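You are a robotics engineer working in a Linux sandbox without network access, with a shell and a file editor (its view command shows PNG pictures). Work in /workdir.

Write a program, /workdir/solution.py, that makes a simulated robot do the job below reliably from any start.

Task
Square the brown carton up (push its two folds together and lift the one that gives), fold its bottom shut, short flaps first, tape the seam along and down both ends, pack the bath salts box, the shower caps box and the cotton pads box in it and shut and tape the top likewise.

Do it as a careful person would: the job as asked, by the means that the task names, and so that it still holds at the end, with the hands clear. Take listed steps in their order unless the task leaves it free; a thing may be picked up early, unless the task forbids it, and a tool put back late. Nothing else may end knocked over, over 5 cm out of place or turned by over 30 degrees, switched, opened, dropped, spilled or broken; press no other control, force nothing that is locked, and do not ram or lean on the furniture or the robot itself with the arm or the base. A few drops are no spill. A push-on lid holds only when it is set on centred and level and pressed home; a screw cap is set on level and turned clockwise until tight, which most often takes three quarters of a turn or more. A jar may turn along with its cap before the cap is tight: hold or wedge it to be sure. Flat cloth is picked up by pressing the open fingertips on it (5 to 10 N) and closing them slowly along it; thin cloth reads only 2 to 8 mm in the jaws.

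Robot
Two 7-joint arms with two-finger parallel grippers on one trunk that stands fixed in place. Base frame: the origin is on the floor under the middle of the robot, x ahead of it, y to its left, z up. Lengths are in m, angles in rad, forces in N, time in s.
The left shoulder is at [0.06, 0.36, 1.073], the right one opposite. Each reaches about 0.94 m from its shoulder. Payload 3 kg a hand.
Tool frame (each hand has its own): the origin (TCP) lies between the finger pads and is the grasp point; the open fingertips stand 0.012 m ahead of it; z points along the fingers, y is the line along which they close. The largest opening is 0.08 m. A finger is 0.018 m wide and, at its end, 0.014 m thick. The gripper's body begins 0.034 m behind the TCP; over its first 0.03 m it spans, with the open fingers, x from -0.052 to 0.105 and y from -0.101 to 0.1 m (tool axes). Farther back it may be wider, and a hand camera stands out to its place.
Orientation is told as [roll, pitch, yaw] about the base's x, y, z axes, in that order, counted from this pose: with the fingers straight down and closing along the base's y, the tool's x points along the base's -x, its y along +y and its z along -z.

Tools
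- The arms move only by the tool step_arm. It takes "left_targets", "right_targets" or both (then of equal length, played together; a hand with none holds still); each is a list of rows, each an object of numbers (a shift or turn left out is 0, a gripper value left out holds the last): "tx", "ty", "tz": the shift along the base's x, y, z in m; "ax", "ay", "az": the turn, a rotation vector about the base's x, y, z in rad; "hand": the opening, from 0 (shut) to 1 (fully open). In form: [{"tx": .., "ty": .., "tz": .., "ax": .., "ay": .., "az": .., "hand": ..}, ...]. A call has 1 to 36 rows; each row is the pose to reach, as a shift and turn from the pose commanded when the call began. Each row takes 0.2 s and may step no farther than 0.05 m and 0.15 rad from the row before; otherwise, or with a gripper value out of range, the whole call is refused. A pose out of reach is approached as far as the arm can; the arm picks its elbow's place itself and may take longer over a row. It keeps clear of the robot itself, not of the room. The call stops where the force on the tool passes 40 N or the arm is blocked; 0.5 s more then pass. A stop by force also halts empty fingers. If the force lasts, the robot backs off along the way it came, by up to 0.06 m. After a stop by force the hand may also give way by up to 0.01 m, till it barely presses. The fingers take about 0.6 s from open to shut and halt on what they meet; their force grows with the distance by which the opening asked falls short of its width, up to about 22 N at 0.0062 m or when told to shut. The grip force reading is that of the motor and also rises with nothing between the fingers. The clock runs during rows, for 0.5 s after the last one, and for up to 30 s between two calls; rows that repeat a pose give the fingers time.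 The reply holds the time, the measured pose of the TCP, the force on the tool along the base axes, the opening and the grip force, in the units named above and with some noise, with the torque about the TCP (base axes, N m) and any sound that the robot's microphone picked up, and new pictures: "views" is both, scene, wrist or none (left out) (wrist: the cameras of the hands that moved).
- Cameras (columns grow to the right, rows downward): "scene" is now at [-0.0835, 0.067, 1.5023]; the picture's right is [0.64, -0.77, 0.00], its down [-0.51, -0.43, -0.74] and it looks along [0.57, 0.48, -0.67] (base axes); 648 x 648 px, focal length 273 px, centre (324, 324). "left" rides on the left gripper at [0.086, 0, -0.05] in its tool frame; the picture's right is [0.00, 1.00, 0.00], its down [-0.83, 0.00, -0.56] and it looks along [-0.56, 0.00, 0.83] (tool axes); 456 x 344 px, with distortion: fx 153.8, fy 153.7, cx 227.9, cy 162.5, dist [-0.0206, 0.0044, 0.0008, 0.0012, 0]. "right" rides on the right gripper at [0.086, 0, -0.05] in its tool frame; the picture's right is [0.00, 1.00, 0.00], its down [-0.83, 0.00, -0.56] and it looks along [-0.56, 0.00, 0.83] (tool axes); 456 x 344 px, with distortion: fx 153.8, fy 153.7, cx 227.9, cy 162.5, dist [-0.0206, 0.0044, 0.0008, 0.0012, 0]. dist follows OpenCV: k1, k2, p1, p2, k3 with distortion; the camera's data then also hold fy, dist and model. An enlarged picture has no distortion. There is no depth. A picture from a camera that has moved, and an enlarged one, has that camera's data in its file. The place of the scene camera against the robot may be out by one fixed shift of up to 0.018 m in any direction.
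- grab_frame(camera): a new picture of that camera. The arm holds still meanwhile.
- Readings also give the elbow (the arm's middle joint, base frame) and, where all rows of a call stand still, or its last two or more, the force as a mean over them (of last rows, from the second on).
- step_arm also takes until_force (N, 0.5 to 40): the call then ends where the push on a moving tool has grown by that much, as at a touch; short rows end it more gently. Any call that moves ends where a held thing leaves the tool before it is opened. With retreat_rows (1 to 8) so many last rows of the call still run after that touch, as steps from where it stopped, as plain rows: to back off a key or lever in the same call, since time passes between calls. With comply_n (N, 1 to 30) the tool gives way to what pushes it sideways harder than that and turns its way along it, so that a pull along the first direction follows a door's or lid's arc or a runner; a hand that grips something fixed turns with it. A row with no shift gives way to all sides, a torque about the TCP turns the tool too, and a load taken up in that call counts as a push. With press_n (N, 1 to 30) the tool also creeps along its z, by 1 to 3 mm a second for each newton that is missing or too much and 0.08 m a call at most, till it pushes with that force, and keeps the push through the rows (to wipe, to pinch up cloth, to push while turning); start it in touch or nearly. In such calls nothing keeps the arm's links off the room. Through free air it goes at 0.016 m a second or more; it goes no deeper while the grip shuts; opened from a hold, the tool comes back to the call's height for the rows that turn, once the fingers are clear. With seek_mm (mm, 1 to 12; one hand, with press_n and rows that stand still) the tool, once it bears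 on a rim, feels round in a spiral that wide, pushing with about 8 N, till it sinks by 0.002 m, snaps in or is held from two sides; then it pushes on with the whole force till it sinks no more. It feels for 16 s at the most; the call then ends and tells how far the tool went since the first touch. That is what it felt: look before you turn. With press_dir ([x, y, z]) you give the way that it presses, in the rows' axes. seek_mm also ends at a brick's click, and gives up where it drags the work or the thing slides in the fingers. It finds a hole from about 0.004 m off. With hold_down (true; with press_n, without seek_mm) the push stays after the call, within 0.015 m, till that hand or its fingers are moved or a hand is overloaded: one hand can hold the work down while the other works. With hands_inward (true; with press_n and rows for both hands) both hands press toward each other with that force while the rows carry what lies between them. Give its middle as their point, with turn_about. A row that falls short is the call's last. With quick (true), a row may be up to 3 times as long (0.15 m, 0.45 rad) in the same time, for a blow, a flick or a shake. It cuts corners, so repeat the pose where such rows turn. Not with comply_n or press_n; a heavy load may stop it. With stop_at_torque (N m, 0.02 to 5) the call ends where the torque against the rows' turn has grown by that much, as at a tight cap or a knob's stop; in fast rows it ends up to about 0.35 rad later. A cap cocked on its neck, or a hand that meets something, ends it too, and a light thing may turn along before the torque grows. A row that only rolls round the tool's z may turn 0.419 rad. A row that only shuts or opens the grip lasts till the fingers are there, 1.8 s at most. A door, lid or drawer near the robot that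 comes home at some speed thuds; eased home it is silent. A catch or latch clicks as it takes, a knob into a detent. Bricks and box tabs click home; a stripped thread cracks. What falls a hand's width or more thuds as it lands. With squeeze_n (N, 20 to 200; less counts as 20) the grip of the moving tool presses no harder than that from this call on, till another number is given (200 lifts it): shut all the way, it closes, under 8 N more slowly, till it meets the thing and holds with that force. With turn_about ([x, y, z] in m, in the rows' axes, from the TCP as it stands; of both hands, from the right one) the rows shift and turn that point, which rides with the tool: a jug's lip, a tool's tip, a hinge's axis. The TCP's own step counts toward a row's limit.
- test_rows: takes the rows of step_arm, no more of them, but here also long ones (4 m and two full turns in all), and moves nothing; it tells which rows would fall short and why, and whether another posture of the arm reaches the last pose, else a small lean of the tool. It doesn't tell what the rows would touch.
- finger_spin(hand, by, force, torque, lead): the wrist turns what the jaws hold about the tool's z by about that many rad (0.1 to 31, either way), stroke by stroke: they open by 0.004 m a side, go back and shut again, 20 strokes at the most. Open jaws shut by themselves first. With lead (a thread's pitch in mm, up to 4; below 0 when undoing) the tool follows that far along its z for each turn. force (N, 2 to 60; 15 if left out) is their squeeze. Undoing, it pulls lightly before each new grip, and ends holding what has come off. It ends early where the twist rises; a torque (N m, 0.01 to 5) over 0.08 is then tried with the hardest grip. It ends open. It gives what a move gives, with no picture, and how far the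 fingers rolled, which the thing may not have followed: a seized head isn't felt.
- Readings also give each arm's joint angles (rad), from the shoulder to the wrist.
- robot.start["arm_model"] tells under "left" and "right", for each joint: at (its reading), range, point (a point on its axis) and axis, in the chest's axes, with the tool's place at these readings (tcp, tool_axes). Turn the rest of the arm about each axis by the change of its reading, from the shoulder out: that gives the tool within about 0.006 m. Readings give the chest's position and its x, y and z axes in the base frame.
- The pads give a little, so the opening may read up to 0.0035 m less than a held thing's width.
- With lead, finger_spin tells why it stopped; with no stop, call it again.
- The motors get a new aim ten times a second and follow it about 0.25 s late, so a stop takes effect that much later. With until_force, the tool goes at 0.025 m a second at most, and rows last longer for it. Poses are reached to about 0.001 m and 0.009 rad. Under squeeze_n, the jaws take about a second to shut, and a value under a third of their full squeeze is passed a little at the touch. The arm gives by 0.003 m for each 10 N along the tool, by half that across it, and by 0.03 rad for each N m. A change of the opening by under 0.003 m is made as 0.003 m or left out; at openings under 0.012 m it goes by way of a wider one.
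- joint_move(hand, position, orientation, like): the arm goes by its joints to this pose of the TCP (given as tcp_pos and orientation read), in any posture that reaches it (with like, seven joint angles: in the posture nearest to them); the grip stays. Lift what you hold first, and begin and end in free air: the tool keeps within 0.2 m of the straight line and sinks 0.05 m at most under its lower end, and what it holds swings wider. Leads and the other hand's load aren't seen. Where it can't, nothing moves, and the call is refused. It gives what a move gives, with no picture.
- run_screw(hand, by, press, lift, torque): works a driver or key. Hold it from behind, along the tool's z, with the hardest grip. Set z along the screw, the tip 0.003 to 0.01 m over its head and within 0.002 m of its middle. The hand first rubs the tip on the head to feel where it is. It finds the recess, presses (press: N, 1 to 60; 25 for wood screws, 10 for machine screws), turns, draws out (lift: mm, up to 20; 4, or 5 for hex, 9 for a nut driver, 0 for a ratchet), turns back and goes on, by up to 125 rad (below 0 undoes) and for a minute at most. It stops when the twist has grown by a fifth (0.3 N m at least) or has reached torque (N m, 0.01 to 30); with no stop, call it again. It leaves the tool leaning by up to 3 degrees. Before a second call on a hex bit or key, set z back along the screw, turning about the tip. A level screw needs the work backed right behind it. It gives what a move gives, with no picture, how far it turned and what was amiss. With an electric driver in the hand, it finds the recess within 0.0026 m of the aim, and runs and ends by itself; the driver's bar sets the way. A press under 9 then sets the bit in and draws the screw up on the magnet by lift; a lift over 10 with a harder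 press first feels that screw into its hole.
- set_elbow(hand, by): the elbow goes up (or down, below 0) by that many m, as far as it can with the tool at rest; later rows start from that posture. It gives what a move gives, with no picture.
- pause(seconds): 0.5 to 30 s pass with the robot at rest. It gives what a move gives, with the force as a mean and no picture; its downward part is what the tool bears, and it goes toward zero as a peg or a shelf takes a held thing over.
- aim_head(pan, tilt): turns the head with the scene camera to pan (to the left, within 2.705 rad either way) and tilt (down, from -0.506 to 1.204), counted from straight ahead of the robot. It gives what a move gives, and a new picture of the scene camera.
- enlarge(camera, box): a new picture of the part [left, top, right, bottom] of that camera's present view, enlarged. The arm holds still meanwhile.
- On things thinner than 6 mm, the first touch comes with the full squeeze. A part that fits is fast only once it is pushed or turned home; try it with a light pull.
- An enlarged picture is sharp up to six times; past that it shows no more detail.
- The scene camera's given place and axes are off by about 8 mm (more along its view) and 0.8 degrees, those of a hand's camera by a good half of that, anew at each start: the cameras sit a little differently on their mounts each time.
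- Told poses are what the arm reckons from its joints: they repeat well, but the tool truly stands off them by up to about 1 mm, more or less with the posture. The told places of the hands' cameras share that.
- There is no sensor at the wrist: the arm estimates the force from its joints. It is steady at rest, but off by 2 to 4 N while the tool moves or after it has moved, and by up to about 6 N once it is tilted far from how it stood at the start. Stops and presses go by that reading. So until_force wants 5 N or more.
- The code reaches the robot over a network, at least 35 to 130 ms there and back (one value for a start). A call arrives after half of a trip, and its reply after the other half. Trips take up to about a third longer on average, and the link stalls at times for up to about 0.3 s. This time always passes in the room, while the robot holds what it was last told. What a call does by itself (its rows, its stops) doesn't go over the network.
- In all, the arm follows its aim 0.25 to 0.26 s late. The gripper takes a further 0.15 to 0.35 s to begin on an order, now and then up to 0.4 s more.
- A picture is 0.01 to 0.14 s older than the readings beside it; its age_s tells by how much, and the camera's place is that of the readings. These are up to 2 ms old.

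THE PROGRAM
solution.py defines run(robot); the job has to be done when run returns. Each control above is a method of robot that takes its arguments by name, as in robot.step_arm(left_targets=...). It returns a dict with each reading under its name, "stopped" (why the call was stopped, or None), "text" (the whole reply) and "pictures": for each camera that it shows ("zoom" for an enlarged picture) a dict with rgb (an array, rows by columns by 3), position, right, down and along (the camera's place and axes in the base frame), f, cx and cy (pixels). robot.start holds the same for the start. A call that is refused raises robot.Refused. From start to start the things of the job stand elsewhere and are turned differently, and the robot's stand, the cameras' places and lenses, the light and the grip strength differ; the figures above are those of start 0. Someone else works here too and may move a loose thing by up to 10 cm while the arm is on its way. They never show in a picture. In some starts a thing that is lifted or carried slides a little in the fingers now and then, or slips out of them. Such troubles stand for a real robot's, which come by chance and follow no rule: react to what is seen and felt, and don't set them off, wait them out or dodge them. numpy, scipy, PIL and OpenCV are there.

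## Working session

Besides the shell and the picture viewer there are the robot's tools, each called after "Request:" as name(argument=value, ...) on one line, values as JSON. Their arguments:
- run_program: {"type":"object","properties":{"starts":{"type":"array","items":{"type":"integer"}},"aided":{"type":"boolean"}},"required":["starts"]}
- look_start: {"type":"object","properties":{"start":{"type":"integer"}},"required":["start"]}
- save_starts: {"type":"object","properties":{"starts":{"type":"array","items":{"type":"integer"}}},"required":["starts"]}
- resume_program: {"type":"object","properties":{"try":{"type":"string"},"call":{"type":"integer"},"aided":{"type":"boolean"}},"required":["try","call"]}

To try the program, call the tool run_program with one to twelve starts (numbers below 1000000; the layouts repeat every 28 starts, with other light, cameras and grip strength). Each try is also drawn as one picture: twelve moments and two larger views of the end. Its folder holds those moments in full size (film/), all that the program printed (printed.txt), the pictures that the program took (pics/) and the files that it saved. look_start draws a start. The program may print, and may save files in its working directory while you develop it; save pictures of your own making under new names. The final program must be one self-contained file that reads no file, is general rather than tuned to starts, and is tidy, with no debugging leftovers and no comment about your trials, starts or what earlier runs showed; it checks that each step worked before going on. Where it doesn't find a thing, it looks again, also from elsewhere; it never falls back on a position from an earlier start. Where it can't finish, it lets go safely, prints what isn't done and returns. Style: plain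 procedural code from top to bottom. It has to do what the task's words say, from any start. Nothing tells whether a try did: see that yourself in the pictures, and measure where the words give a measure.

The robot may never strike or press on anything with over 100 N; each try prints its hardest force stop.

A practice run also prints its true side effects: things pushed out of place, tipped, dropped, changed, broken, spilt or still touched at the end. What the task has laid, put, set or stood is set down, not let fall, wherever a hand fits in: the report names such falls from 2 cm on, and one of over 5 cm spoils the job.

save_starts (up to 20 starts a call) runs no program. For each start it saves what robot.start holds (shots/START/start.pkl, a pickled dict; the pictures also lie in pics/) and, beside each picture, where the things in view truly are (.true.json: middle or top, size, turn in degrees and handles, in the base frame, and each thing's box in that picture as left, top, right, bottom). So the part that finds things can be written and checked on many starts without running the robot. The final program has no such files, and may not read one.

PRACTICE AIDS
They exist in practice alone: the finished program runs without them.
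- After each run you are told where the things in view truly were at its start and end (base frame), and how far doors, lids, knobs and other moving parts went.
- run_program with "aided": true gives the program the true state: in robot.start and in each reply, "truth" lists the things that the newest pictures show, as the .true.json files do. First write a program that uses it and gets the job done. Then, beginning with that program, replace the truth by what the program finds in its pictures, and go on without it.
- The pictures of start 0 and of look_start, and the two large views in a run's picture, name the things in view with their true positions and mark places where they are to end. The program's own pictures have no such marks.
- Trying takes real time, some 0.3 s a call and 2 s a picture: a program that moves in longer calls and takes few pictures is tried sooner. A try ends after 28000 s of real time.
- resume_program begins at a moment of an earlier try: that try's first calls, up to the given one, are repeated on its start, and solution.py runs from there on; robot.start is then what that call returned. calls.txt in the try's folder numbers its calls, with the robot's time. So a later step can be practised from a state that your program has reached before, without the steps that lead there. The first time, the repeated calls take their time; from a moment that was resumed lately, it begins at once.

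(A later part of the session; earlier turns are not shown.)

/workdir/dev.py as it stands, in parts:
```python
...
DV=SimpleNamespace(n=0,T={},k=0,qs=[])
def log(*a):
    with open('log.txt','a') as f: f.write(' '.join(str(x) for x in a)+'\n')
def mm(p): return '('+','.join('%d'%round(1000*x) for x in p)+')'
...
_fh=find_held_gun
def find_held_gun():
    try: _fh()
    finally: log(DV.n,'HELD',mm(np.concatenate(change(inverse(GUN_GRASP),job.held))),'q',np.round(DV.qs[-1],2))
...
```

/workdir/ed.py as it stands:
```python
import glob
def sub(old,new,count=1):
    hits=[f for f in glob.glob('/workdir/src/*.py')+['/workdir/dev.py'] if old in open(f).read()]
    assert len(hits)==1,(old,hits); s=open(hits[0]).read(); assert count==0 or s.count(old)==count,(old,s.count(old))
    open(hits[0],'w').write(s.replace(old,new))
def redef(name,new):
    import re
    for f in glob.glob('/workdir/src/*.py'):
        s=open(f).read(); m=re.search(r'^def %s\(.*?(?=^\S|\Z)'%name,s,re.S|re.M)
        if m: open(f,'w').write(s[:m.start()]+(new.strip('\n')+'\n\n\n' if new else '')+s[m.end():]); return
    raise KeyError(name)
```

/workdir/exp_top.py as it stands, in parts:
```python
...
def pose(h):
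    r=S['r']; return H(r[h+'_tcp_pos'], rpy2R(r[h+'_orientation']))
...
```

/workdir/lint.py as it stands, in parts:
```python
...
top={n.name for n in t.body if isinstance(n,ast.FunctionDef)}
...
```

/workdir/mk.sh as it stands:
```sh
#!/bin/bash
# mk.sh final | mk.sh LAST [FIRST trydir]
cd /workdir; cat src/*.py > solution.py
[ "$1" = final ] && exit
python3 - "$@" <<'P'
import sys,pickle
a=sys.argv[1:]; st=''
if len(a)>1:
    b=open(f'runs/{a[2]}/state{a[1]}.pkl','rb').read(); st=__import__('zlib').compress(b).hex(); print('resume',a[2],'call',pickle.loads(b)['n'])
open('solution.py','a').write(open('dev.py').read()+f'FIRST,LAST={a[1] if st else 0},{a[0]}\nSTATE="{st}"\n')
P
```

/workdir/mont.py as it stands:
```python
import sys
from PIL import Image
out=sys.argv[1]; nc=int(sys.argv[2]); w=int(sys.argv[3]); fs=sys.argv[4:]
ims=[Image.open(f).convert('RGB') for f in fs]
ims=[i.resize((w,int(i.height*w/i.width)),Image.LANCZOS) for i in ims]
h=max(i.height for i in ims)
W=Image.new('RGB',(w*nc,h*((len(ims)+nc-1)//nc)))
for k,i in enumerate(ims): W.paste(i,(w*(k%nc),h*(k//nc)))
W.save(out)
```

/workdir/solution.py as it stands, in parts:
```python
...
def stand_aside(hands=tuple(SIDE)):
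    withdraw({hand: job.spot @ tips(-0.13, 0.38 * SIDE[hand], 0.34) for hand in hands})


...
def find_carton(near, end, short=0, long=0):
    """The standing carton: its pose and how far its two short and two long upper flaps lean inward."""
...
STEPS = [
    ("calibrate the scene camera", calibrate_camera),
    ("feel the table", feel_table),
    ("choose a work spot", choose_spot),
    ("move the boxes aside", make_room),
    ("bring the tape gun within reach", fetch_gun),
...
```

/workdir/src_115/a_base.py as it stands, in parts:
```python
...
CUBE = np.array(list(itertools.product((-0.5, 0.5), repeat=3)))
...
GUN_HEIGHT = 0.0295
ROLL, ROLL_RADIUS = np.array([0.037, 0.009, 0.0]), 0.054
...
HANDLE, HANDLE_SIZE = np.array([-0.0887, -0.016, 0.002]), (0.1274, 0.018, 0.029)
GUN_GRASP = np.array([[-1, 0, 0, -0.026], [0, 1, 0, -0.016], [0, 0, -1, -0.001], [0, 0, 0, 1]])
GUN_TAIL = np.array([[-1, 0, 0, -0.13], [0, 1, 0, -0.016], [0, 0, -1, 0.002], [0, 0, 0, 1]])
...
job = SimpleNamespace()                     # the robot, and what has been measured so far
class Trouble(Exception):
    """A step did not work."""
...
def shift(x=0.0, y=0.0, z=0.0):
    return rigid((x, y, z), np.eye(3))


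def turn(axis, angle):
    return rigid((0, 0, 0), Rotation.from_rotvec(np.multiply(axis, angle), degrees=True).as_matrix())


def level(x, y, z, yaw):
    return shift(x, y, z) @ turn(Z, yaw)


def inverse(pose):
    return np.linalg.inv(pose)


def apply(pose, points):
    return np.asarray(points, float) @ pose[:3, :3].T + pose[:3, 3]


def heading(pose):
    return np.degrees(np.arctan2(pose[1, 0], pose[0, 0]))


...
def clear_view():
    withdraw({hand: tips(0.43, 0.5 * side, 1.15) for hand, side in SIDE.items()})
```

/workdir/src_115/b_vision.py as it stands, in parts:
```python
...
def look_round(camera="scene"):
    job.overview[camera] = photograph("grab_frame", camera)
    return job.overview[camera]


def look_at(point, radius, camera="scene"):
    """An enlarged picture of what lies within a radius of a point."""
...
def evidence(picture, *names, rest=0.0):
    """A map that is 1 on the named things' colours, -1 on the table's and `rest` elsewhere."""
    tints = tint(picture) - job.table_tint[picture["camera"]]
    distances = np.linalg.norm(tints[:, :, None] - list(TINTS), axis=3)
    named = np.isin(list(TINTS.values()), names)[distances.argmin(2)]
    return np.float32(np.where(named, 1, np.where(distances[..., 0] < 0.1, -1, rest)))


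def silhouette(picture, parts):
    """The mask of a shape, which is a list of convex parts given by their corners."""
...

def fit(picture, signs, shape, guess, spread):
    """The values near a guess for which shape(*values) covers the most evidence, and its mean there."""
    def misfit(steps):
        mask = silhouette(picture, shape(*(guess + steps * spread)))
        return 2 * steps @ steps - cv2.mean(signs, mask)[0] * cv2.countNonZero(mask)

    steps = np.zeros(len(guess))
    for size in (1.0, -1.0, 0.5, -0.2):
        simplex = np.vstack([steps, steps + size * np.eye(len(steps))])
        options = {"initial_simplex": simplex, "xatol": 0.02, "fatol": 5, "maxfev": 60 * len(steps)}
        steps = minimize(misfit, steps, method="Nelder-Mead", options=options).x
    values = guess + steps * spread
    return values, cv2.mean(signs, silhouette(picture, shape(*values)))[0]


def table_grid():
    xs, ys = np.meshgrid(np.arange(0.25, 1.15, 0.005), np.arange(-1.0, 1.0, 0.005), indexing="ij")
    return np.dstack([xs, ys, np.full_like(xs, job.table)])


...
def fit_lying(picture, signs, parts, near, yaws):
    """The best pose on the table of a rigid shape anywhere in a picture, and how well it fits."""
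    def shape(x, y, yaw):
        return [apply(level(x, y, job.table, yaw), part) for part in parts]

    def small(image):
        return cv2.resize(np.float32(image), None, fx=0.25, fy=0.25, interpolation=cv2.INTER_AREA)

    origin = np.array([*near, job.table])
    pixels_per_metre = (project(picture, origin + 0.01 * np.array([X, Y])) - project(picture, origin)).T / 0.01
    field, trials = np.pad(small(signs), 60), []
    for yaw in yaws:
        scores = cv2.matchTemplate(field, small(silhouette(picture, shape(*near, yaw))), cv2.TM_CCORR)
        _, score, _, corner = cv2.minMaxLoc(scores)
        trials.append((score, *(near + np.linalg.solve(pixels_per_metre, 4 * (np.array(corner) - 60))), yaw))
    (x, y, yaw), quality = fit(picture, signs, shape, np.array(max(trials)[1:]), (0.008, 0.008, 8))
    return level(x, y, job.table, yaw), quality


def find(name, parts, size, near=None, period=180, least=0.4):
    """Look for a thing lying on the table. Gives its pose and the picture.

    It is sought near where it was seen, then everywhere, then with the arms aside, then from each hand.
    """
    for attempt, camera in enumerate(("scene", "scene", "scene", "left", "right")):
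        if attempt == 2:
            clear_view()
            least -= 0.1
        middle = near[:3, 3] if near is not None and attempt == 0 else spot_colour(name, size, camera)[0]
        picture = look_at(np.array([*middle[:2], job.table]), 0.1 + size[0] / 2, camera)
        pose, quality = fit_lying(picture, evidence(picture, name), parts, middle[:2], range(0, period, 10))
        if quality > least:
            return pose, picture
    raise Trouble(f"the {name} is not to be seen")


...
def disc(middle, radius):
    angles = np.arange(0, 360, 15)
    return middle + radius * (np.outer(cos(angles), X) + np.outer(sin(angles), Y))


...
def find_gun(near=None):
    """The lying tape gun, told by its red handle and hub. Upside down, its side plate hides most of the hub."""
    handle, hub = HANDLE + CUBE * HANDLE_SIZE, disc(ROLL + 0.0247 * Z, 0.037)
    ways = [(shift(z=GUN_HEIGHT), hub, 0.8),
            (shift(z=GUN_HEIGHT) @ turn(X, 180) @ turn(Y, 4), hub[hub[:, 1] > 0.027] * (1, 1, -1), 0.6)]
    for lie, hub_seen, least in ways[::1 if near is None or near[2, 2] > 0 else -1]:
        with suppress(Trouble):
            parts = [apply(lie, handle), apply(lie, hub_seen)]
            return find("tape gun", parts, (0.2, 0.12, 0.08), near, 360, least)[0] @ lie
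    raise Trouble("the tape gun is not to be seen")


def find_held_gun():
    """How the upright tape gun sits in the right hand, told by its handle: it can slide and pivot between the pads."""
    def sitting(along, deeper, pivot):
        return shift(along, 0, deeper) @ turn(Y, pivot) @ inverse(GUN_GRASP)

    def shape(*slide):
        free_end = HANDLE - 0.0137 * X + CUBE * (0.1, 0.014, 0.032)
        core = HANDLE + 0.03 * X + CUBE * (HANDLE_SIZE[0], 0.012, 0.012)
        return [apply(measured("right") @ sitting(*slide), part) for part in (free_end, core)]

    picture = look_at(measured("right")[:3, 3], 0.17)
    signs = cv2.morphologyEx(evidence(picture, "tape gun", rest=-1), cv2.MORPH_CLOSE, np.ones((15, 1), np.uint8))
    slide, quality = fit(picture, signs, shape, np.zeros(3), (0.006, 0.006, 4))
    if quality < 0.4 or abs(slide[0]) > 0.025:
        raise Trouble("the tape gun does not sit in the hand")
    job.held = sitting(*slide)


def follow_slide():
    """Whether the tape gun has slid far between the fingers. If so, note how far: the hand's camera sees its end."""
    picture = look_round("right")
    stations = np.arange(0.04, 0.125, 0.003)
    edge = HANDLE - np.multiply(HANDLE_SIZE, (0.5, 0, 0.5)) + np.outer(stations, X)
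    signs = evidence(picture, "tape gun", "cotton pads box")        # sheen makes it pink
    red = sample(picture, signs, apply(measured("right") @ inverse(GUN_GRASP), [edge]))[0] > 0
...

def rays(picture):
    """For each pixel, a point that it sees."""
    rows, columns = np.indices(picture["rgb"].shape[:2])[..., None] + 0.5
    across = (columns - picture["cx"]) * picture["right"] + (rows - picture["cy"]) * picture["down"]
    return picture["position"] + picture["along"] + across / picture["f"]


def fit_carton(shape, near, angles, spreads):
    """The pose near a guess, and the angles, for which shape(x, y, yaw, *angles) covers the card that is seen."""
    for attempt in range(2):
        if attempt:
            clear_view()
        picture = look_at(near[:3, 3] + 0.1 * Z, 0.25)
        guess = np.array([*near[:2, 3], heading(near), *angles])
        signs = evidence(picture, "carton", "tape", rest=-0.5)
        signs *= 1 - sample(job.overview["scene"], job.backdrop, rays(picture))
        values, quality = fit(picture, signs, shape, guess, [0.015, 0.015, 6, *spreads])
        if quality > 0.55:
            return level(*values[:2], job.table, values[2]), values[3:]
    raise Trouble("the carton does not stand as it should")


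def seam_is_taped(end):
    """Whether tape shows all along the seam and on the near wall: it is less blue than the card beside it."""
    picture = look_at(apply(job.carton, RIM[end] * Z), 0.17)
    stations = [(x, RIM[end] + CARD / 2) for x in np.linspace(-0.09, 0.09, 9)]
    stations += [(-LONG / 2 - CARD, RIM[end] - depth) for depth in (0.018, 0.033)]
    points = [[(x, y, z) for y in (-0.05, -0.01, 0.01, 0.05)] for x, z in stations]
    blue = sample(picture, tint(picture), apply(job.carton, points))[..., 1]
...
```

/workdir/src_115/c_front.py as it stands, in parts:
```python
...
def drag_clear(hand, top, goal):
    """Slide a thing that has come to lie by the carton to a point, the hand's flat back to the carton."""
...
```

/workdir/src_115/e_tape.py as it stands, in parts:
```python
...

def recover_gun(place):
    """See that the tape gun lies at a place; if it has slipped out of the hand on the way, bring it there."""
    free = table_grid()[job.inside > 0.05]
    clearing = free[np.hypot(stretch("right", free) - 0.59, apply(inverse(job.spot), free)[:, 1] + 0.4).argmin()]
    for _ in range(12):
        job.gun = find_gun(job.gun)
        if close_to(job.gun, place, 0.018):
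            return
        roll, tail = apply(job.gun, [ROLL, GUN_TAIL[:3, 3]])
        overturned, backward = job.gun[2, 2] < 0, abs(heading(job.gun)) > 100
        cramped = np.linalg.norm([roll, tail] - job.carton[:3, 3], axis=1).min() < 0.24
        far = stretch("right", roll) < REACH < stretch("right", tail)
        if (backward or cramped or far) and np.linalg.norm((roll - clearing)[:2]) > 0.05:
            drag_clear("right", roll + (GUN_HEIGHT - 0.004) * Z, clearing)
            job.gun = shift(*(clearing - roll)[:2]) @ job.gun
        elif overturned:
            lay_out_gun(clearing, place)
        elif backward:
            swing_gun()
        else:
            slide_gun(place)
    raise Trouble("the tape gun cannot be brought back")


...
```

View /workdir/pics/m.png

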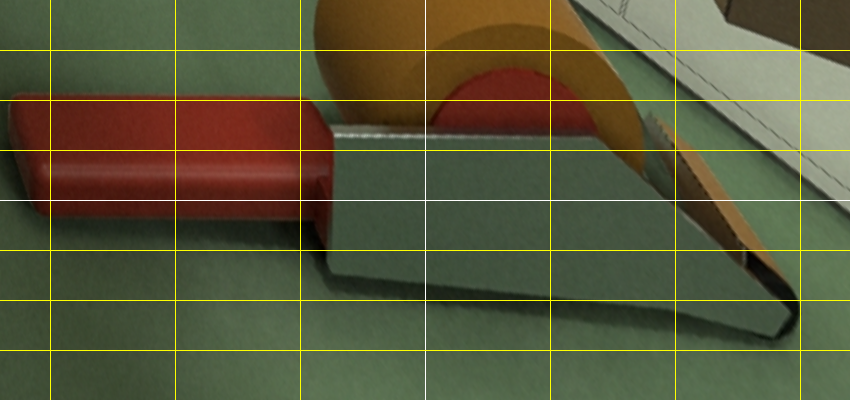

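```bash
cd /workdir && python3 - <<'E'
from ed import *
sub('''GUN_GRASP = np.array(''','''PLATE = [(x, y, -GUN_HEIGHT) for x, y in ((-0.04, -0.03), (-0.04, 0.028), (0.07, 0.028), (0.15, -0.06))]
GUN_RESTS = ((GUN_HEIGHT, 0, 0), (GUN_HEIGHT, 4, 180), (0.044, 7, 90), (0.049, 21, -90))    # height, pitch, roll
GUN_GRASP = np.array(''')
sub('''def fit(picture, signs, shape, guess, spread):
    """The values near a guess for which shape(*values) covers the most evidence, and its mean there."""
    def misfit(steps):
        mask = silhouette(picture, shape(*(guess + steps * spread)))
        return 2 * steps @ steps - cv2.mean(signs, mask)[0] * cv2.countNonZero(mask)

    steps = np.zeros(len(guess))
''','''def rays(picture):
    """For each pixel, the direction in which it looks."""
    rows, columns = np.indices(picture["rgb"].shape[:2])[..., None] + 0.5
    across = (columns - picture["cx"]) * picture["right"] + (rows - picture["cy"]) * picture["down"]
    return picture["along"] + across / picture["f"]


def behind_edge(points):
    """Whether points lie behind the table's front edge."""
    cells = np.clip((points - table_grid()[0, 0])[..., :2] / 0.005, 0, np.subtract(job.top.shape, 1)).astype(int)
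    return np.maximum.accumulate(job.top)[cells[..., 0], cells[..., 1]] > 0


def weighted(picture, signs):
    """The evidence, counting for little before the table's edge: the floor can be as brown as card."""
    sights = rays(picture)
    depths = (job.table - picture["position"][2]) / np.minimum(sights[..., 2:], -0.01)
    return np.where(behind_edge(picture["position"] + depths * sights), signs, signs / 5)


def fit(picture, signs, shape, guess, spread):
    """The values near a guess for which shape(*values) covers the most evidence, and its mean there."""
    def misfit(steps):
        mask = silhouette(picture, shape(*(guess + steps * spread)))
        return 2 * steps @ steps - cv2.mean(weights, mask)[0] * cv2.countNonZero(mask)

    steps, weights = np.zeros(len(guess)), weighted(picture, signs)
''')
sub('''def rays(picture):
    """For each pixel, a point that it sees."""
    rows, columns = np.indices(picture["rgb"].shape[:2])[..., None] + 0.5
    across = (columns - picture["cx"]) * picture["right"] + (rows - picture["cy"]) * picture["down"]
    return picture["position"] + picture["along"] + across / picture["f"]


''','')
sub('job.backdrop, rays(picture))','job.backdrop, picture["position"] + rays(picture))')
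sub('np.pad(small(signs), 60)','np.pad(small(weighted(picture, signs)), 60)')
sub('''        if quality > least:
            return pose, picture''','''        if quality > least and behind_edge(pose[:3, 3] + 0.04 * X):
            return pose, picture''')
sub('''def find_held_gun():''','''def find_fallen_gun(near):
    """The tape gun on that side or edge for which its red parts and its roll show best where they should."""
    def likeness(picture, gun):
        side = np.sign(apply(inverse(gun), picture["position"])[2])
        groups = ([roll], [handle, disc(ROLL + 0.0247 * side * Z, 0.037)], [PLATE] if side < 0 else [])
        brown, red, hidden = (silhouette(picture, [apply(gun, part) for part in parts]) for parts in groups)
        signs = np.where(red, evidence(picture, "tape gun"), evidence(picture, "tape"))
        return cv2.mean(signs, (brown | red) & ~hidden)[0]

    handle = HANDLE + CUBE * HANDLE_SIZE
    roll = np.vstack([disc(ROLL + height * Z, ROLL_RADIUS) for height in (-0.0247, 0.0247)])
    trials = []
    clear_view()
    for camera in ("scene", "right"):
        look_round(camera)
        picture = look_at(near[:3, 3], 0.27, camera)
        signs = evidence(picture, "tape gun", "tape")
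        for height, pitch, bank in GUN_RESTS:
            lie = shift(z=height) @ turn(Y, -pitch) @ turn(X, bank)
            parts = [apply(lie, handle), apply(lie, roll[roll[:, 1] > 0.015])]
            gun = fit_lying(picture, signs, parts, near[:2, 3], range(0, 360, 10))[0] @ lie
            trials.append((likeness(picture, gun), gun))
    return max(trials, key=lambda trial: trial[0])[1]


def find_held_gun():''')
E
./mk.sh final; python3 lint.py; cat dev.py | head -70
```

```text
unused {'GUN_RESTS', 'PLATE'}
undefined set()
long []
1510 lines


# ================= dev tail
import pickle, time, traceback
np.set_printoptions(precision=3,suppress=True,linewidth=200)
DV=SimpleNamespace(n=0,T={},k=0,qs=[])
def log(*a):
    with open('log.txt','a') as f: f.write(' '.join(str(x) for x in a)+'\n')
def mm(p): return '('+','.join('%d'%round(1000*x) for x in p)+')'
def cstate():
    T=DV.T
    if 'back wall' not in T: return ''
    a=lambda n:'%d'%T[n]['now'] if n in T else '-'
    return 'w%.0f b:%s t:%s'%(T['back wall']['now'],','.join(a(n+' bottom flap') for n in ('left','right','front','back')),','.join(a(n+' top flap') for n in ('left','right','front','back')))
_call=call
def call(control,**kw):
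    r=_call(control,**kw); DV.n+=1
    for t in r.get('truth',[]): DV.T[t['name'].replace('brown carton ','')]=t
    known=('time_s','the elbow','left_','right_','chest','head pan','left joints allow','right joints allow','stops so far')
    extra=[l for l in r['text'].split('\n') if l and not l.startswith(known) and 'it has an f' not in l and l!='taken']
    extra=['touch' if 'as much as was asked' in e else e for e in extra]
    if control=='set_elbow': extra=[e for e in extra if 'out of reach' not in e]
    if extra and control!='aim_head': log('   [%d]'%DV.n,' / '.join(e.split('; the commanded pose')[0].replace(' (the readings are from after the stop)','')[:170] for e in extra))
    if control in('step_arm','pause'):
        import sys; f=sys._getframe(1)
        while f.f_code.co_name in('move','move_both','move_one','set_jaws'): f=f.f_back
        with open('trace.txt','a') as o: o.write('%d %s:%d '%(DV.n,f.f_code.co_name,f.f_lineno)+' '.join('%s%s f%s o%.1f/%.0f'%(h[0].upper(),mm(r[h+'_tcp_pos']),mm(np.array(r[h+'_force'])/1000),r[h+'_opening']*1000,r[h+'_finger_force']) for h in SIDE)+' '+cstate()+'\n')
    with open('replies.pkl','ab') as f: pickle.dump({**{k:v for k,v in job.reading.items() if k!='pictures'},'truth':dict(DV.T),'n':DV.n},f)
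    return r
_fit=fit
def fit(picture,signs,shape,guess,spread):
    v,q=_fit(picture,signs,shape,guess,spread); DV.q=q; DV.qs.append(q)
    im=picture['rgb'].copy(); cs=cv2.findContours(silhouette(picture,shape(*v)),cv2.RETR_LIST,cv2.CHAIN_APPROX_NONE)[0]; cv2.drawContours(im,cs,-1,(255,255,0),1)
    cv2.putText(im,'%d q%.2f'%(DV.n,q),(5,30),0,1,(255,255,255),2); cv2.imwrite('fit_%03d.jpg'%DV.n,im[...,::-1])
    return v,q
_find=find
def find(name,*a,**k):
    out=_find(name,*a,**k); p=out[0]; t=DV.T.get({'carton':'brown carton','tape gun':'red tape gun'}.get(name,name)); e=''
    if t:
        c=np.array(t['centre'])+(.07*np.array([cos(t['yaw']),sin(t['yaw']),0]) if name=='carton' else 0)
        e='err%s %.1f z%.1f'%(mm(p[:2,3]-c[:2]),wrap(heading(p)-t['yaw'],180),1000*(job.table-t['foot_top_z'][0]))+(' tilt%d'%t['tilt'] if t['tilt'] else '')
    log(DV.n,name[:6],mm(p[:2,3]),'%.0f q%.2f'%(heading(p),DV.q),e); return out
_fit_carton=fit_carton
def fit_carton(shape,near,angles,spreads):
    p,v=_fit_carton(shape,near,angles,spreads); T=DV.T; e=''
    if 'back wall' in T and 'back bottom flap' in T and 'brown carton' in T:
        c=np.array(T['brown carton']['centre'])
        if len(v)>1: c=(c+T['back wall']['centre'])/2
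        x=T['back bottom flap']['axis']; e='err%s %.1f'%(mm(p[:2,3]-c[:2]),wrap(heading(p)-np.degrees(np.arctan2(x[1],x[0])),180))
    log(DV.n,'CARTON',mm(p[:2,3]),'%.0f q%.2f'%(heading(p),DV.q),v.round(),e,cstate()); return p,v
_sit=seam_is_taped
def seam_is_taped(e):
    r=_sit(e); log('tape',r,'held',mm(np.concatenate(change(inverse(GUN_GRASP),job.held)))); return r
def run(robot):
    if 'left_tcp_pos' not in robot.start: robot.start.update(robot.pause(seconds=.5))
    begin(robot)
    if STATE: s=pickle.loads(__import__('zlib').decompress(bytes.fromhex(STATE))); DV.n=s.pop('n'); vars(job).update(s); job.overview={'scene':{**job.overview,'camera':'scene','rgb':np.zeros((648,648,3),np.uint8)}}; job.table_tint=job.table_tint if isinstance(job.table_tint,dict) else dict.fromkeys(('scene',*SIDE),job.table_tint)
    try:
        for i,(name,step,*args) in list(enumerate(STEPS))[FIRST:LAST+1]:
            log('== %d %s @%d t%.0f'%(i,name,DV.n,job.reading['time_s'])); step(*args)
            s={k:v for k,v in vars(job).items() if k not in('robot','reading')}; s['n']=DV.n; s['overview']={k:v for k,v in job.overview['scene'].items() if k!='rgb'}
            if 'inside' in s: s['inside']=s['inside'].astype(np.float16)
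            pickle.dump(s,open('state%d.pkl'%(i+1),'wb'))
            if step is choose_spot: log('spot',mm(job.spot[:3,3]),'%.0f'%heading(job.spot),'cam',mm(job.camera_error),'tint',*job.table_tint.values())
        log('== END @%d t%.0f'%(DV.n,job.reading['time_s']),cstate())
    except Exception as e:
        log('FAIL @%d'%DV.n,repr(e)[:200],[(f.name,f.lineno) for f in traceback.extract_tb(e.__traceback__)][1:],cstate(),job.reading['left_joint angles'],job.reading['right_joint angles'])
        look_at(np.array([.64,0,.85]),.45)
_sc=spot_colour
def spot_colour(name,size,camera):Traceback (most recent call last):
  File "<stdin>", line 53, in <module>
  File "/workdir/ed.py", line 4, in sub
    assert len(hits)==1,(old,hits); s=open(hits[0]).read(); assert count==0 or s.count(old)==count,(old,s.count(old))
           ^^^^^^^^^^^^
AssertionError: ('def find_held_gun():', ['/workdir/src/b_vision.py', '/workdir/dev.py'])
```

```bash
cd /workdir && python3 - <<'E'
from ed import *
sub('''    raise Trouble("the tape gun is not to be seen")
''','''    raise Trouble("the tape gun is not to be seen")


def find_fallen_gun(near):
    """The tape gun on that side or edge for which its red parts and its roll show best where they should."""
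    def likeness(picture, gun):
        side = np.sign(apply(inverse(gun), picture["position"])[2])
        groups = ([roll], [handle, disc(ROLL + 0.0247 * side * Z, 0.037)], [PLATE] if side < 0 else [])
        brown, red, hidden = (silhouette(picture, [apply(gun, part) for part in parts]) for parts in groups)
        signs = np.where(red, evidence(picture, "tape gun"), evidence(picture, "tape"))
        return cv2.mean(signs, (brown | red) & ~hidden)[0]

    handle = HANDLE + CUBE * HANDLE_SIZE
    roll = np.vstack([disc(ROLL + height * Z, ROLL_RADIUS) for height in (-0.0247, 0.0247)])
    trials = []
    clear_view()
    for camera in ("scene", "right"):
        look_round(camera)
        picture = look_at(near[:3, 3], 0.27, camera)
        signs = evidence(picture, "tape gun", "tape")
        for height, pitch, bank in GUN_RESTS:
            lie = shift(z=height) @ turn(Y, -pitch) @ turn(X, bank)
            parts = [apply(lie, handle), apply(lie, roll[roll[:, 1] > 0.015])]
            gun = fit_lying(picture, signs, parts, near[:2, 3], range(0, 360, 10))[0] @ lie
            trials.append((likeness(picture, gun), gun))
    return max(trials, key=lambda trial: trial[0])[1]
''')
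sub('''def recover_gun(place):''','''def tip_gun(standing):
    """Draw the roll of a tape gun that stands on its edge sideways till it lies, on its plate if there is room."""
    def room(way):
        landing = (top + 0.085 * way)[:2]
        cell = np.linalg.norm(table_grid()[..., :2] - landing, axis=2).argmin()
        return min(0.04, job.inside.flat[cell], np.linalg.norm(landing - job.carton[:2, 3]) - 0.13)

    top = apply(standing, ROLL) + ROLL_RADIUS * Z
    way = max((-standing[:3, 2], standing[:3, 2]), key=room)
    drag_clear("right", top - 0.005 * way, top + 0.075 * way)
    job.gun = level(*(top + 0.085 * way)[:2], job.table, heading(standing))


def recover_gun(place):''')
sub('''        if (backward or cramped or far) and np''','''        fallen = find_fallen_gun(job.gun)
        if abs(fallen[2, 2]) < 0.5:
            tip_gun(fallen)
        elif (backward or cramped or far) and np''')
E
./mk.sh final; python3 lint.py; ./mk.sh 8; cat rep.sh
```

```text
unused set()
undefined set()
long []
1551 lines
#!/bin/bash
# rep.sh NNN : short report of a run
for d in runs/$1_*; do echo "## $d $(grep -h '^spot' $d/log.txt | cut -d' ' -f2,3) rips $(grep -o rip $d/log.txt | wc -l)"; grep -E "^   \[" $d/log.txt | grep -vE "\] (heard: (rip|snap)(, (rip|snap))*|touch)$" | cut -c1-190 | head -6; grep -E "END|FAIL" $d/log.txt | sed -E 's/ \(the readings.*measured one//; s/\[-?[0-9.]+, -?[0-9.]+, .*//' | cut -c1-260; done
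```

Request:
run_program(starts=[144,151,168], aided=true)

```text
start 144: the program ran to its end; ended at 289 s after 157 calls; force stops 0; side effects: none; picture: runs/119_start144/film.png
truly, at the start (base frame, m): bath salts box middle [0.608, -0.108, 0.772], turned -98.0 degrees; brown carton inside top [0.637, -0.318, 0.82], turned -115.0 degrees; shower caps box middle [0.728, -0.003, 0.763], turned 4.0 degrees; cotton pads box middle [0.849, -0.218, 0.774], turned 169.0 degrees; brown carton back bottom flap middle [0.539, -0.427, 0.757], turned to 0.0 degrees (shut 90.0, open 0.0); brown carton right bottom flap middle [0.528, -0.46, 0.751], turned to -0.0 degrees (shut 90.0, open 0.0); brown carton back wall middle [0.615, -0.463, 0.757], turned to 178.0 degrees (shut 90.0, open 0.0); brown carton front bottom flap middle [0.599, -0.3, 0.749], turned to 0.0 degrees (shut 90.0, open 0.0); brown carton left bottom flap middle [0.617, -0.27, 0.755], turned to 0.0 degrees (shut 90.0, open 0.0)
truly, at the end (base frame, m): brown carton middle [0.618, -0.051, 0.866], turned -179.0 degrees; bath salts box middle [0.596, 0.24, 0.772], turned -11.0 degrees; brown carton inside top [0.619, -0.123, 0.908], turned -179.0 degrees; shower caps box middle [0.705, 0.225, 0.763], turned -11.0 degrees; cotton pads box middle [0.815, 0.201, 0.774], turned 169.0 degrees; brown carton front bottom flap middle [0.618, -0.078, 0.937], turned to 49.1 degrees (shut 90.0, open 0.0); brown carton back bottom flap middle [0.622, -0.167, 0.937], turned to 50.5 degrees (shut 90.0, open 0.0); brown carton back wall middle [0.623, -0.195, 0.866], turned to 89.5 degrees (shut 90.0, open 0.0); brown carton right bottom flap middle [0.549, -0.124, 0.907], turned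 to 94.4 degrees (shut 90.0, open 0.0); brown carton right wall middle [0.513, -0.126, 0.866], turned to 90.5 degrees (shut 90.0, open 0.0)
truly, parts that move: brown carton back bottom flap turns from 90 (shut) to 0 (open) degrees: 0 at the start, 0 to 88.1 on the way, 50.5 at the end; brown carton right bottom flap turns from 90 (shut) to 0 (open) degrees: -0 at the start, -0 to 156.2 on the way, 94.4 at the end; brown carton back wall turns from 90 (shut) to 0 (open) degrees: 178 at the start, 46.6 to 178 on the way, 89.5 at the end; brown carton front bottom flap turns from 90 (shut) to 0 (open) degrees: 0 at the start, -0.4 to 86 on the way, 49.1 at the end; brown carton left bottom flap turns from 90 (shut) to 0 (open) degrees: 0 at the start, 0 to 152.3 on the way, 91.9 at the end; brown carton left wall turns from 90 (shut) to 0 (open) degrees: 2 at the start, 2 to 133.4 on the way, 90.5 at the end; brown carton left top flap turns from 90 (shut) to 0 (open) degrees: 0 at the start, 0 to 0 on the way, -0 at the end; brown carton front top flap turns from 90 (shut) to 0 (open) degrees: 0 at the start, -0.3 to 0.4 on the way, 0.4 at the end

start 151: the program ran to its end; ended at 306 s after 169 calls; force stops 0; side effects: none; picture: runs/119_start151/film.png
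truly, at the start (base frame, m): bath salts box middle [0.608, -0.138, 0.772], turned 16.0 degrees; brown carton inside top [0.656, -0.31, 0.82], turned -135.0 degrees; shower caps box middle [0.623, -0.012, 0.763], turned 57.0 degrees; cotton pads box middle [0.763, -0.087, 0.774], turned -67.0 degrees; brown carton right bottom flap middle [0.506, -0.407, 0.751], turned to -0.0 degrees (shut 90.0, open 0.0); brown carton back bottom flap middle [0.528, -0.38, 0.758], turned to 0.0 degrees (shut 90.0, open 0.0); brown carton back wall middle [0.587, -0.439, 0.758], turned to 178.0 degrees (shut 90.0, open 0.0); brown carton back top flap middle [0.647, -0.498, 0.758], turned to 0.0 degrees (shut 90.0, open 0.0); brown carton front bottom flap middle [0.626, -0.28, 0.749], turned to 0.0 degrees (shut 90.0, open 0.0); brown carton left bottom flap middle [0.654, -0.258, 0.755], turned to 0.0 degrees (shut 90.0, open 0.0); brown carton left wall middle [0.71, -0.315, 0.755], turned to 2.0 degrees (shut 90.0, open 0.0); red tape gun middle [0.588, -0.716, 0.776], turned 13.0 degrees; brown carton front top flap middle [0.745, -0.398, 0.749], turned to 0.0 degrees (shut 90.0, open 0.0)
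truly, at the end (base frame, m): brown carton middle [0.623, -0.016, 0.866], turned -177.0 degrees; bath salts box middle [0.679, 0.22, 0.772], turned -8.0 degrees; brown carton inside top [0.627, -0.088, 0.908], turned -177.0 degrees; shower caps box middle [0.57, 0.244, 0.763], turned -8.0 degrees; cotton pads box middle [0.79, 0.195, 0.774], turned -8.0 degrees; brown carton front bottom flap middle [0.624, -0.044, 0.937], turned to 49.8 degrees (shut 90.0, open 0.0); brown carton back bottom flap middle [0.626, -0.133, 0.937], turned to 49.9 degrees (shut 90.0, open 0.0); brown carton back wall middle [0.627, -0.16, 0.866], turned to 91.7 degrees (shut 90.0, open 0.0); brown carton right bottom flap middle [0.554, -0.093, 0.908], turned to 93.9 degrees (shut 90.0, open 0.0); brown carton right wall middle [0.518, -0.094, 0.866], turned to 88.3 degrees (shut 90.0, open 0.0); red tape gun middle [0.588, -0.716, 0.776], turned 13.0 degrees
truly, parts that move: brown carton right bottom flap turns from 90 (shut) to 0 (open) degrees: -0 at the start, -0 to 155.9 on the way, 93.9 at the end; brown carton back bottom flap turns from 90 (shut) to 0 (open) degrees: 0 at the start, 0 to 87.1 on the way, 49.9 at the end; brown carton back wall turns from 90 (shut) to 0 (open) degrees: 178 at the start, 47 to 178 on the way, 91.7 at the end; brown carton back top flap turns from 90 (shut) to 0 (open) degrees: 0 at the start, 0 to 1.2 on the way, 1.2 at the end; brown carton front bottom flap turns from 90 (shut) to 0 (open) degrees: 0 at the start, 0 to 87.1 on the way, 49.8 at the end; brown carton left bottom flap turns from 90 (shut) to 0 (open) degrees: 0 at the start, 0 to 156.8 on the way, 94.4 at the end; brown carton left wall turns from 90 (shut) to 0 (open) degrees: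 2 at the start, 2 to 133 on the way, 88.3 at the end; brown carton front top flap turns from 90 (shut) to 0 (open) degrees: 0 at the start, 0 to 1 on the way, 1 at the end

start 168: the program ran to its end; ended at 302 s after 153 calls; force stops 0; side effects: none; picture: runs/119_start168/film.png
truly, at the start (base frame, m): bath salts box middle [0.736, 0.06, 0.766], turned -44.0 degrees; brown carton inside top [0.685, -0.161, 0.814], turned -96.0 degrees; shower caps box middle [0.703, 0.252, 0.757], turned -98.0 degrees; cotton pads box middle [0.927, 0.143, 0.768], turned -1.0 degrees; brown carton back bottom flap middle [0.63, -0.296, 0.751], turned to 0.0 degrees (shut 90.0, open 0.0); brown carton back wall middle [0.713, -0.304, 0.751], turned to 178.0 degrees (shut 90.0, open 0.0); brown carton front bottom flap middle [0.643, -0.156, 0.743], turned to 0.0 degrees (shut 90.0, open 0.0); brown carton left bottom flap middle [0.651, -0.122, 0.749], turned to 0.0 degrees (shut 90.0, open 0.0); brown carton left wall middle [0.73, -0.13, 0.749], turned to 2.0 degrees (shut 90.0, open 0.0); brown carton back top flap middle [0.797, -0.312, 0.751], turned to 0.0 degrees (shut 90.0, open 0.0); brown carton front top flap middle [0.81, -0.173, 0.743], turned to 0.0 degrees (shut 90.0, open 0.0); brown carton left top flap middle [0.81, -0.138, 0.749], turned to 0.0 degrees (shut 90.0, open 0.0); red tape gun middle [0.801, -0.534, 0.77], turned 3.0 degrees
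truly, at the end (base frame, m): brown carton middle [0.638, -0.073, 0.86], turned 0.0 degrees; bath salts box middle [0.698, 0.299, 0.766], turned 0.0 degrees; brown carton inside top [0.638, -0.001, 0.902], turned 0.0 degrees; shower caps box middle [0.64, 0.395, 0.757], turned 0.0 degrees; cotton pads box middle [0.754, 0.4, 0.768], turned 0.0 degrees; brown carton front bottom flap middle [0.638, -0.046, 0.931], turned to 49.8 degrees (shut 90.0, open 0.0); brown carton back bottom flap middle [0.645, 0.043, 0.931], turned to 50.9 degrees (shut 90.0, open 0.0); brown carton back wall middle [0.645, 0.07, 0.86], turned to 92.8 degrees (shut 90.0, open 0.0); brown carton left bottom flap middle [0.57, -0.003, 0.902], turned to 93.4 degrees (shut 90.0, open 0.0); brown carton left wall middle [0.534, -0.001, 0.86], turned to 87.2 degrees (shut 90.0, open 0.0)
truly, parts that move: brown carton back bottom flap turns from 90 (shut) to 0 (open) degrees: 0 at the start, 0 to 88.5 on the way, 50.9 at the end; brown carton back wall turns from 90 (shut) to 0 (open) degrees: 178 at the start, 46.8 to 178 on the way, 92.8 at the end; brown carton front bottom flap turns from 90 (shut) to 0 (open) degrees: 0 at the start, -0.5 to 86.8 on the way, 49.8 at the end; brown carton left bottom flap turns from 90 (shut) to 0 (open) degrees: 0 at the start, 0 to 154.6 on the way, 93.4 at the end; brown carton left wall turns from 90 (shut) to 0 (open) degrees: 2 at the start, 2 to 133.2 on the way, 87.2 at the end; brown carton back top flap turns from 90 (shut) to 0 (open) degrees: 0 at the start, 0 to 1.2 on the way, 1.2 at the end; brown carton front top flap turns from 90 (shut) to 0 (open) degrees: 0 at the start, 0 to 1.3 on the way, 1.3 at the end; brown carton left top flap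 turns from 90 (shut) to 0 (open) degrees: 0 at the start, 0 to 0 on the way, 0 at the end
```

```bash
cd /workdir && grep -h " carton " runs/119_start168/log.txt | cut -c1-80; cat >> dev.py <<'E'
_ffg=find_fallen_gun
def find_fallen_gun(near):
    import builtins
    def spy(*a,**k):
        if len(a)==1 and isinstance(a[0],list) and len(a[0])==8 and 'key' in k: DV.trials=a[0]
        return builtins.max(*a,**k)
    globals()['max']=spy
    try: g=_ffg(near)
    finally: del globals()['max']
    t=DV.T.get('red tape gun')
    log(DV.n,'FALLEN',' '.join('%.2f'%s for s,_ in DV.trials),mm(g[:3,3]),'%.0f'%heading(g),'true',*((mm(t['centre']),t['yaw'],t['tilt'],'top',mm([t['foot_top_z'][1]-apply(g,ROLL)[2]-ROLL_RADIUS])) if t else ())); return g
E
cat > rec2.sh <<'E'
#!/bin/bash
# rec2.sh try step end : dev build with only the gun recovery
./mk.sh $2 $2 $1
cat >> solution.py <<P
def _rec():
    stand_aside(); job.gun_home=job.gun; job.carton=find_carton(job.carton,"$3",short=90,long=90)[0]; recover_gun(job.gun)
STEPS[$2]=("recover",_rec)
P
E
chmod +x rec2.sh; ./rec2.sh 119_start151 9 bottom
```

```text
25 carton (723,-235) 85 q0.93 err(3,0) 1.5 z-1.0
29 carton (723,-234) 85 q0.93 err(3,1) 1.2 z-0.8
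== 5 slide the flat carton to the spot @97 t138
99 carton (723,-235) 85 q0.93 err(3,0) 1.3 z-0.8
105 carton (645,-100) 96 q0.95 err(-1,0) 2.3 z-0.8
111 carton (639,-86) 92 q0.95 err(-2,0) 2.0 z-0.8
== 6 square the carton up @111 t171
resume 119_start151 call 169
```

Request:
resume_program(try="118_start151", call=200, aided=true)

```text
start 151: the program ran to its end; ended at 519 s after 127 calls; force stops 0; side effects: none; picture: runs/120_start151/film.png
truly, at the start (base frame, m): bath salts box middle [0.608, -0.138, 0.772], turned 16.0 degrees; brown carton inside top [0.656, -0.31, 0.82], turned -135.0 degrees; shower caps box middle [0.623, -0.012, 0.763], turned 57.0 degrees; cotton pads box middle [0.763, -0.087, 0.774], turned -67.0 degrees; brown carton right bottom flap middle [0.506, -0.407, 0.751], turned to -0.0 degrees (shut 90.0, open 0.0); brown carton back bottom flap middle [0.528, -0.38, 0.758], turned to 0.0 degrees (shut 90.0, open 0.0); brown carton back wall middle [0.587, -0.439, 0.758], turned to 178.0 degrees (shut 90.0, open 0.0); brown carton back top flap middle [0.647, -0.498, 0.758], turned to 0.0 degrees (shut 90.0, open 0.0); brown carton front bottom flap middle [0.626, -0.28, 0.749], turned to 0.0 degrees (shut 90.0, open 0.0); brown carton left bottom flap middle [0.654, -0.258, 0.755], turned to 0.0 degrees (shut 90.0, open 0.0); brown carton left wall middle [0.71, -0.315, 0.755], turned to 2.0 degrees (shut 90.0, open 0.0); red tape gun middle [0.588, -0.716, 0.776], turned 13.0 degrees; brown carton front top flap middle [0.745, -0.398, 0.749], turned to 0.0 degrees (shut 90.0, open 0.0)
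truly, at the end (base frame, m): brown carton middle [0.622, -0.017, 0.866], turned -176.0 degrees; bath salts box middle [0.68, 0.22, 0.772], turned -8.0 degrees; brown carton inside top [0.626, -0.089, 0.908], turned -176.0 degrees; shower caps box middle [0.568, 0.241, 0.763], turned -8.0 degrees; cotton pads box middle [0.79, 0.196, 0.774], turned -8.0 degrees; red tape gun middle [0.44, -0.342, 0.792], turned 107.0 degrees
truly, parts that move: brown carton right bottom flap turns from 90 (shut) to 0 (open) degrees: -0 at the start, -0 to 156.8 on the way, 94.4 at the end; brown carton back bottom flap turns from 90 (shut) to 0 (open) degrees: 0 at the start, 0 to 90.4 on the way, 90.3 at the end; brown carton back wall turns from 90 (shut) to 0 (open) degrees: 178 at the start, 46.7 to 178 on the way, 91.4 at the end; brown carton back top flap turns from 90 (shut) to 0 (open) degrees: 0 at the start, 0 to 1.6 on the way, 1 at the end; brown carton front bottom flap turns from 90 (shut) to 0 (open) degrees: 0 at the start, 0 to 90.5 on the way, 90.5 at the end; brown carton left bottom flap turns from 90 (shut) to 0 (open) degrees: 0 at the start, 0 to 156.5 on the way, 94 at the end; brown carton left wall turns from 90 (shut) to 0 (open) degrees: 2 at the start, 2 to 133.3 on the way, 88.6 at the end; brown carton front top flap turns from 90 (shut) to 0 (open) degrees: 0 at the start, 0 to 1.6 on the way, 1.4 at the end
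```

```bash
cd /workdir && cut -c1-200 runs/120_start151/log.txt; ./rec2.sh 119_start144 9 bottom
```

```text
== 9 recover @169 t393
171 CARTON (626,-89) 3 q0.96 [ 0. 89. 89. 93. 95.] err(1,0) -1.1 w91 b:94,94,90,90 t:0,0,-,1
179 spot left tape g (697,-2) full 0.00 
181 spot right tape g (569,-495) full 0.25 
185 tape g (645,-483) 20 q0.85 err(5,-16) -2.1 z33.8 tilt90
191 FALLEN -0.05 0.20 0.92 0.26 -0.08 0.44 0.86 0.74 (639,-468,791) 21 true (640,-467,793) 22.0 90 top (14)
206 spot left tape g (697,-2) full 0.00 
208 spot right tape g (557,-467) full 0.25 
210 tape g (627,-427) 40 q0.72 err(12,-15) -4.2 z33.8 tilt90
216 FALLEN -0.14 0.14 0.91 -0.03 -0.05 0.39 0.85 0.60 (614,-413,791) 43 true (615,-412,793) 44.0 90 top (14)
231 spot left tape g (697,-2) full 0.00 
233 spot right tape g (535,-444) full 0.25 
235 tape g (574,-394) 62 q0.82 err(4,-25) -2.7 z33.8 tilt90
241 FALLEN -0.06 0.10 0.94 -0.22 -0.02 0.33 0.82 0.54 (570,-369,791) 65 true (570,-369,793) 65.0 90 top (14)
256 spot left tape g (697,-2) full 0.00 
258 spot right tape g (507,-433) full 0.25 
260 tape g (524,-379) 84 q0.78 err(12,-31) -3.0 z33.8 tilt90
266 FALLEN -0.05 0.06 0.14 -0.08 -0.08 0.35 0.81 0.48 (520,-343,791) 85 true (512,-348,793) 87.0 90 top (14)
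281 spot left tape g (697,-2) full 0.00 
283 spot right tape g (475,-447) full 0.18 
292 spot left tape g (697,-2) full 0.00 
294 spot right tape g (475,-447) full 0.18 
FAIL @295 Trouble('the tape gun is not to be seen') [('_rec', 1650), ('recover_gun', 1222), ('find_gun', 478)] w91 b:94,94,90,90 t:0,0,1,1 [-2.798, 0.628, 2.583, 2.335, -0.33, 1.372, -0.054] [-0.358, 
resume 119_start144 call 157
```

Request:
resume_program(try="118_start144", call=219, aided=true)

```text
start 144: the program ran to its end; ended at 528 s after 122 calls; force stops 0; side effects: none; picture: runs/121_start144/film.png
truly, at the start (base frame, m): bath salts box middle [0.608, -0.108, 0.772], turned -98.0 degrees; brown carton inside top [0.637, -0.318, 0.82], turned -115.0 degrees; shower caps box middle [0.728, -0.003, 0.763], turned 4.0 degrees; cotton pads box middle [0.849, -0.218, 0.774], turned 169.0 degrees; brown carton back bottom flap middle [0.539, -0.427, 0.757], turned to 0.0 degrees (shut 90.0, open 0.0); brown carton right bottom flap middle [0.528, -0.46, 0.751], turned to -0.0 degrees (shut 90.0, open 0.0); brown carton back wall middle [0.615, -0.463, 0.757], turned to 178.0 degrees (shut 90.0, open 0.0); brown carton front bottom flap middle [0.599, -0.3, 0.749], turned to 0.0 degrees (shut 90.0, open 0.0); brown carton left bottom flap middle [0.617, -0.27, 0.755], turned to 0.0 degrees (shut 90.0, open 0.0)
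truly, at the end (base frame, m): brown carton middle [0.613, -0.049, 0.866], turned -175.0 degrees; bath salts box middle [0.596, 0.24, 0.772], turned -11.0 degrees; brown carton inside top [0.619, -0.12, 0.908], turned -175.0 degrees; shower caps box middle [0.705, 0.225, 0.763], turned -11.0 degrees; cotton pads box middle [0.815, 0.2, 0.774], turned 169.0 degrees; red tape gun middle [0.469, -0.269, 0.788], turned -7.0 degrees
truly, parts that move: brown carton back bottom flap turns from 90 (shut) to 0 (open) degrees: 0 at the start, 0 to 90.3 on the way, 90.3 at the end; brown carton right bottom flap turns from 90 (shut) to 0 (open) degrees: -0 at the start, -0 to 160.2 on the way, 96.6 at the end; brown carton back wall turns from 90 (shut) to 0 (open) degrees: 178 at the start, 47 to 178 on the way, 91.2 at the end; brown carton front bottom flap turns from 90 (shut) to 0 (open) degrees: 0 at the start, -0.3 to 90.4 on the way, 90.4 at the end; brown carton left bottom flap turns from 90 (shut) to 0 (open) degrees: 0 at the start, 0 to 151 on the way, 91.1 at the end; brown carton left wall turns from 90 (shut) to 0 (open) degrees: 2 at the start, 2 to 133 on the way, 88.8 at the end; brown carton left top flap turns from 90 (shut) to 0 (open) degrees: 0 at the start, 0 to 0 on the way, 0 at the end; brown carton front top flap turns from 90 (shut) to 0 (open) degrees: 0 at the start, 0 to 1.2 on the way, 1 at the end
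```

```bash
cd /workdir && cut -c1-200 runs/121_start144/log.txt
```

```text
== 9 recover @157 t419
159 CARTON (619,-121) 4 q0.97 [ 0. 87. 90. 86. 96.] err(1,-1) -0.8 w91 b:91,96,90,90 t:0,0,1,1
167 spot left tape g (697,-2) full 0.00 
169 spot right tape g (453,-273) full 0.08 
177 tape g (513,-292) -3 q0.55 err(20,-7) 11.7 z97.0 tilt90
183 FALLEN -0.01 0.43 0.65 0.56 0.29 0.05 0.45 0.12 (580,-317,791) -18 true (493,-285,788) -15.0 90 top (68)
198 spot left tape g (697,-2) full 0.00 
200 spot right tape g (451,-271) full 0.06 
208 tape g (523,-292) -2 q0.56 err(33,-12) 9.3 z97.0 tilt90
214 FALLEN -0.01 0.43 0.65 0.55 0.29 0.05 0.44 0.13 (579,-309,791) -14 true (490,-280,788) -11.0 90 top (68)
229 spot left tape g (697,-2) full 0.00 
231 spot right tape g (444,-265) full 0.01 
240 spot left tape g (697,-2) full 0.00 
242 spot right tape g (444,-262) full 0.01 
243 tape g (473,-283) -2 q0.62 err(0,-10) 9.3 z97.0 tilt90
249 FALLEN -0.01 0.43 0.65 0.52 0.29 0.05 0.46 0.10 (562,-302,791) -15 true (473,-273,788) -11.0 90 top (68)
264 spot left tape g (697,-2) full 0.00 
266 spot right tape g (440,-275) full 0.00 
275 spot left tape g (697,-2) full 0.00 
277 spot right tape g (697,-2) full 0.00 
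FAIL @278 Trouble('the tape gun is not to be seen') [('_rec', 1650), ('recover_gun', 1222), ('find_gun', 478)] w91 b:91,96,90,90 t:0,0,1,1 [-2.796, 0.63, 2.578, 2.335, -0.325, 1.37, -0.066] [-0.288, -
```

```bash
cd /workdir && A=runs/120_start151; B=runs/121_start144; ls $A/fit_26* $B/fit_1[78]* | tr '\n' ' '; grep -E "^(19[2-9]) " $A/trace.txt | sed -E 's/ L\(.* R\(/ R(/' | cut -c1-70; python3 mont.py pics/m.png 4 330 $A/fit_264.jpg $A/fit_266.jpg $(ls $A/pics/*_scene.png | tail -1) $(ls $A/pics/*_right.png | tail -1) $B/fit_181.jpg $B/fit_183.jpg $(ls $B/pics/*_scene.png | tail -1) $(ls $B/pics/*_right.png | tail -1)
```

```text
runs/120_start151/fit_260.jpg runs/120_start151/fit_264.jpg runs/120_start151/fit_266.jpg runs/121_start144/fit_170.jpg runs/121_start144/fit_171.jpg runs/121_start144/fit_173.jpg runs/121_start144/fit_177.jpg runs/121_start144/fit_181.jpg runs/121_start144/fit_183.jpg 192 drag_clear:753 R(676,-462,1070) f(0,-1,2) o0.0/35 w91 b:94,94,90,9
193 drag:729 R(676,-461,910) f(2,0,1) o15.9/0 w91 b:94,94,90,90 t:0,0,
194 drag:730 R(676,-461,878) f(0,-1,2) o15.9/0 w91 b:94,94,90,90 t:0,0
195 drag:732 R(677,-461,874) f(0,-1,11) o15.9/0 w91 b:94,94,90,90 t:0,
196 drag:733 R(647,-389,874) f(0,-2,8) o15.9/0 w91 b:94,94,90,90 t:0,0
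197 drag:736 R(646,-386,910) f(2,-1,0) o15.9/0 w91 b:94,94,90,90 t:0,0
198 withdraw:257 R(442,-446,1098) f(1,-1,0) o15.9/0 w91 b:94,94,90,90 
```

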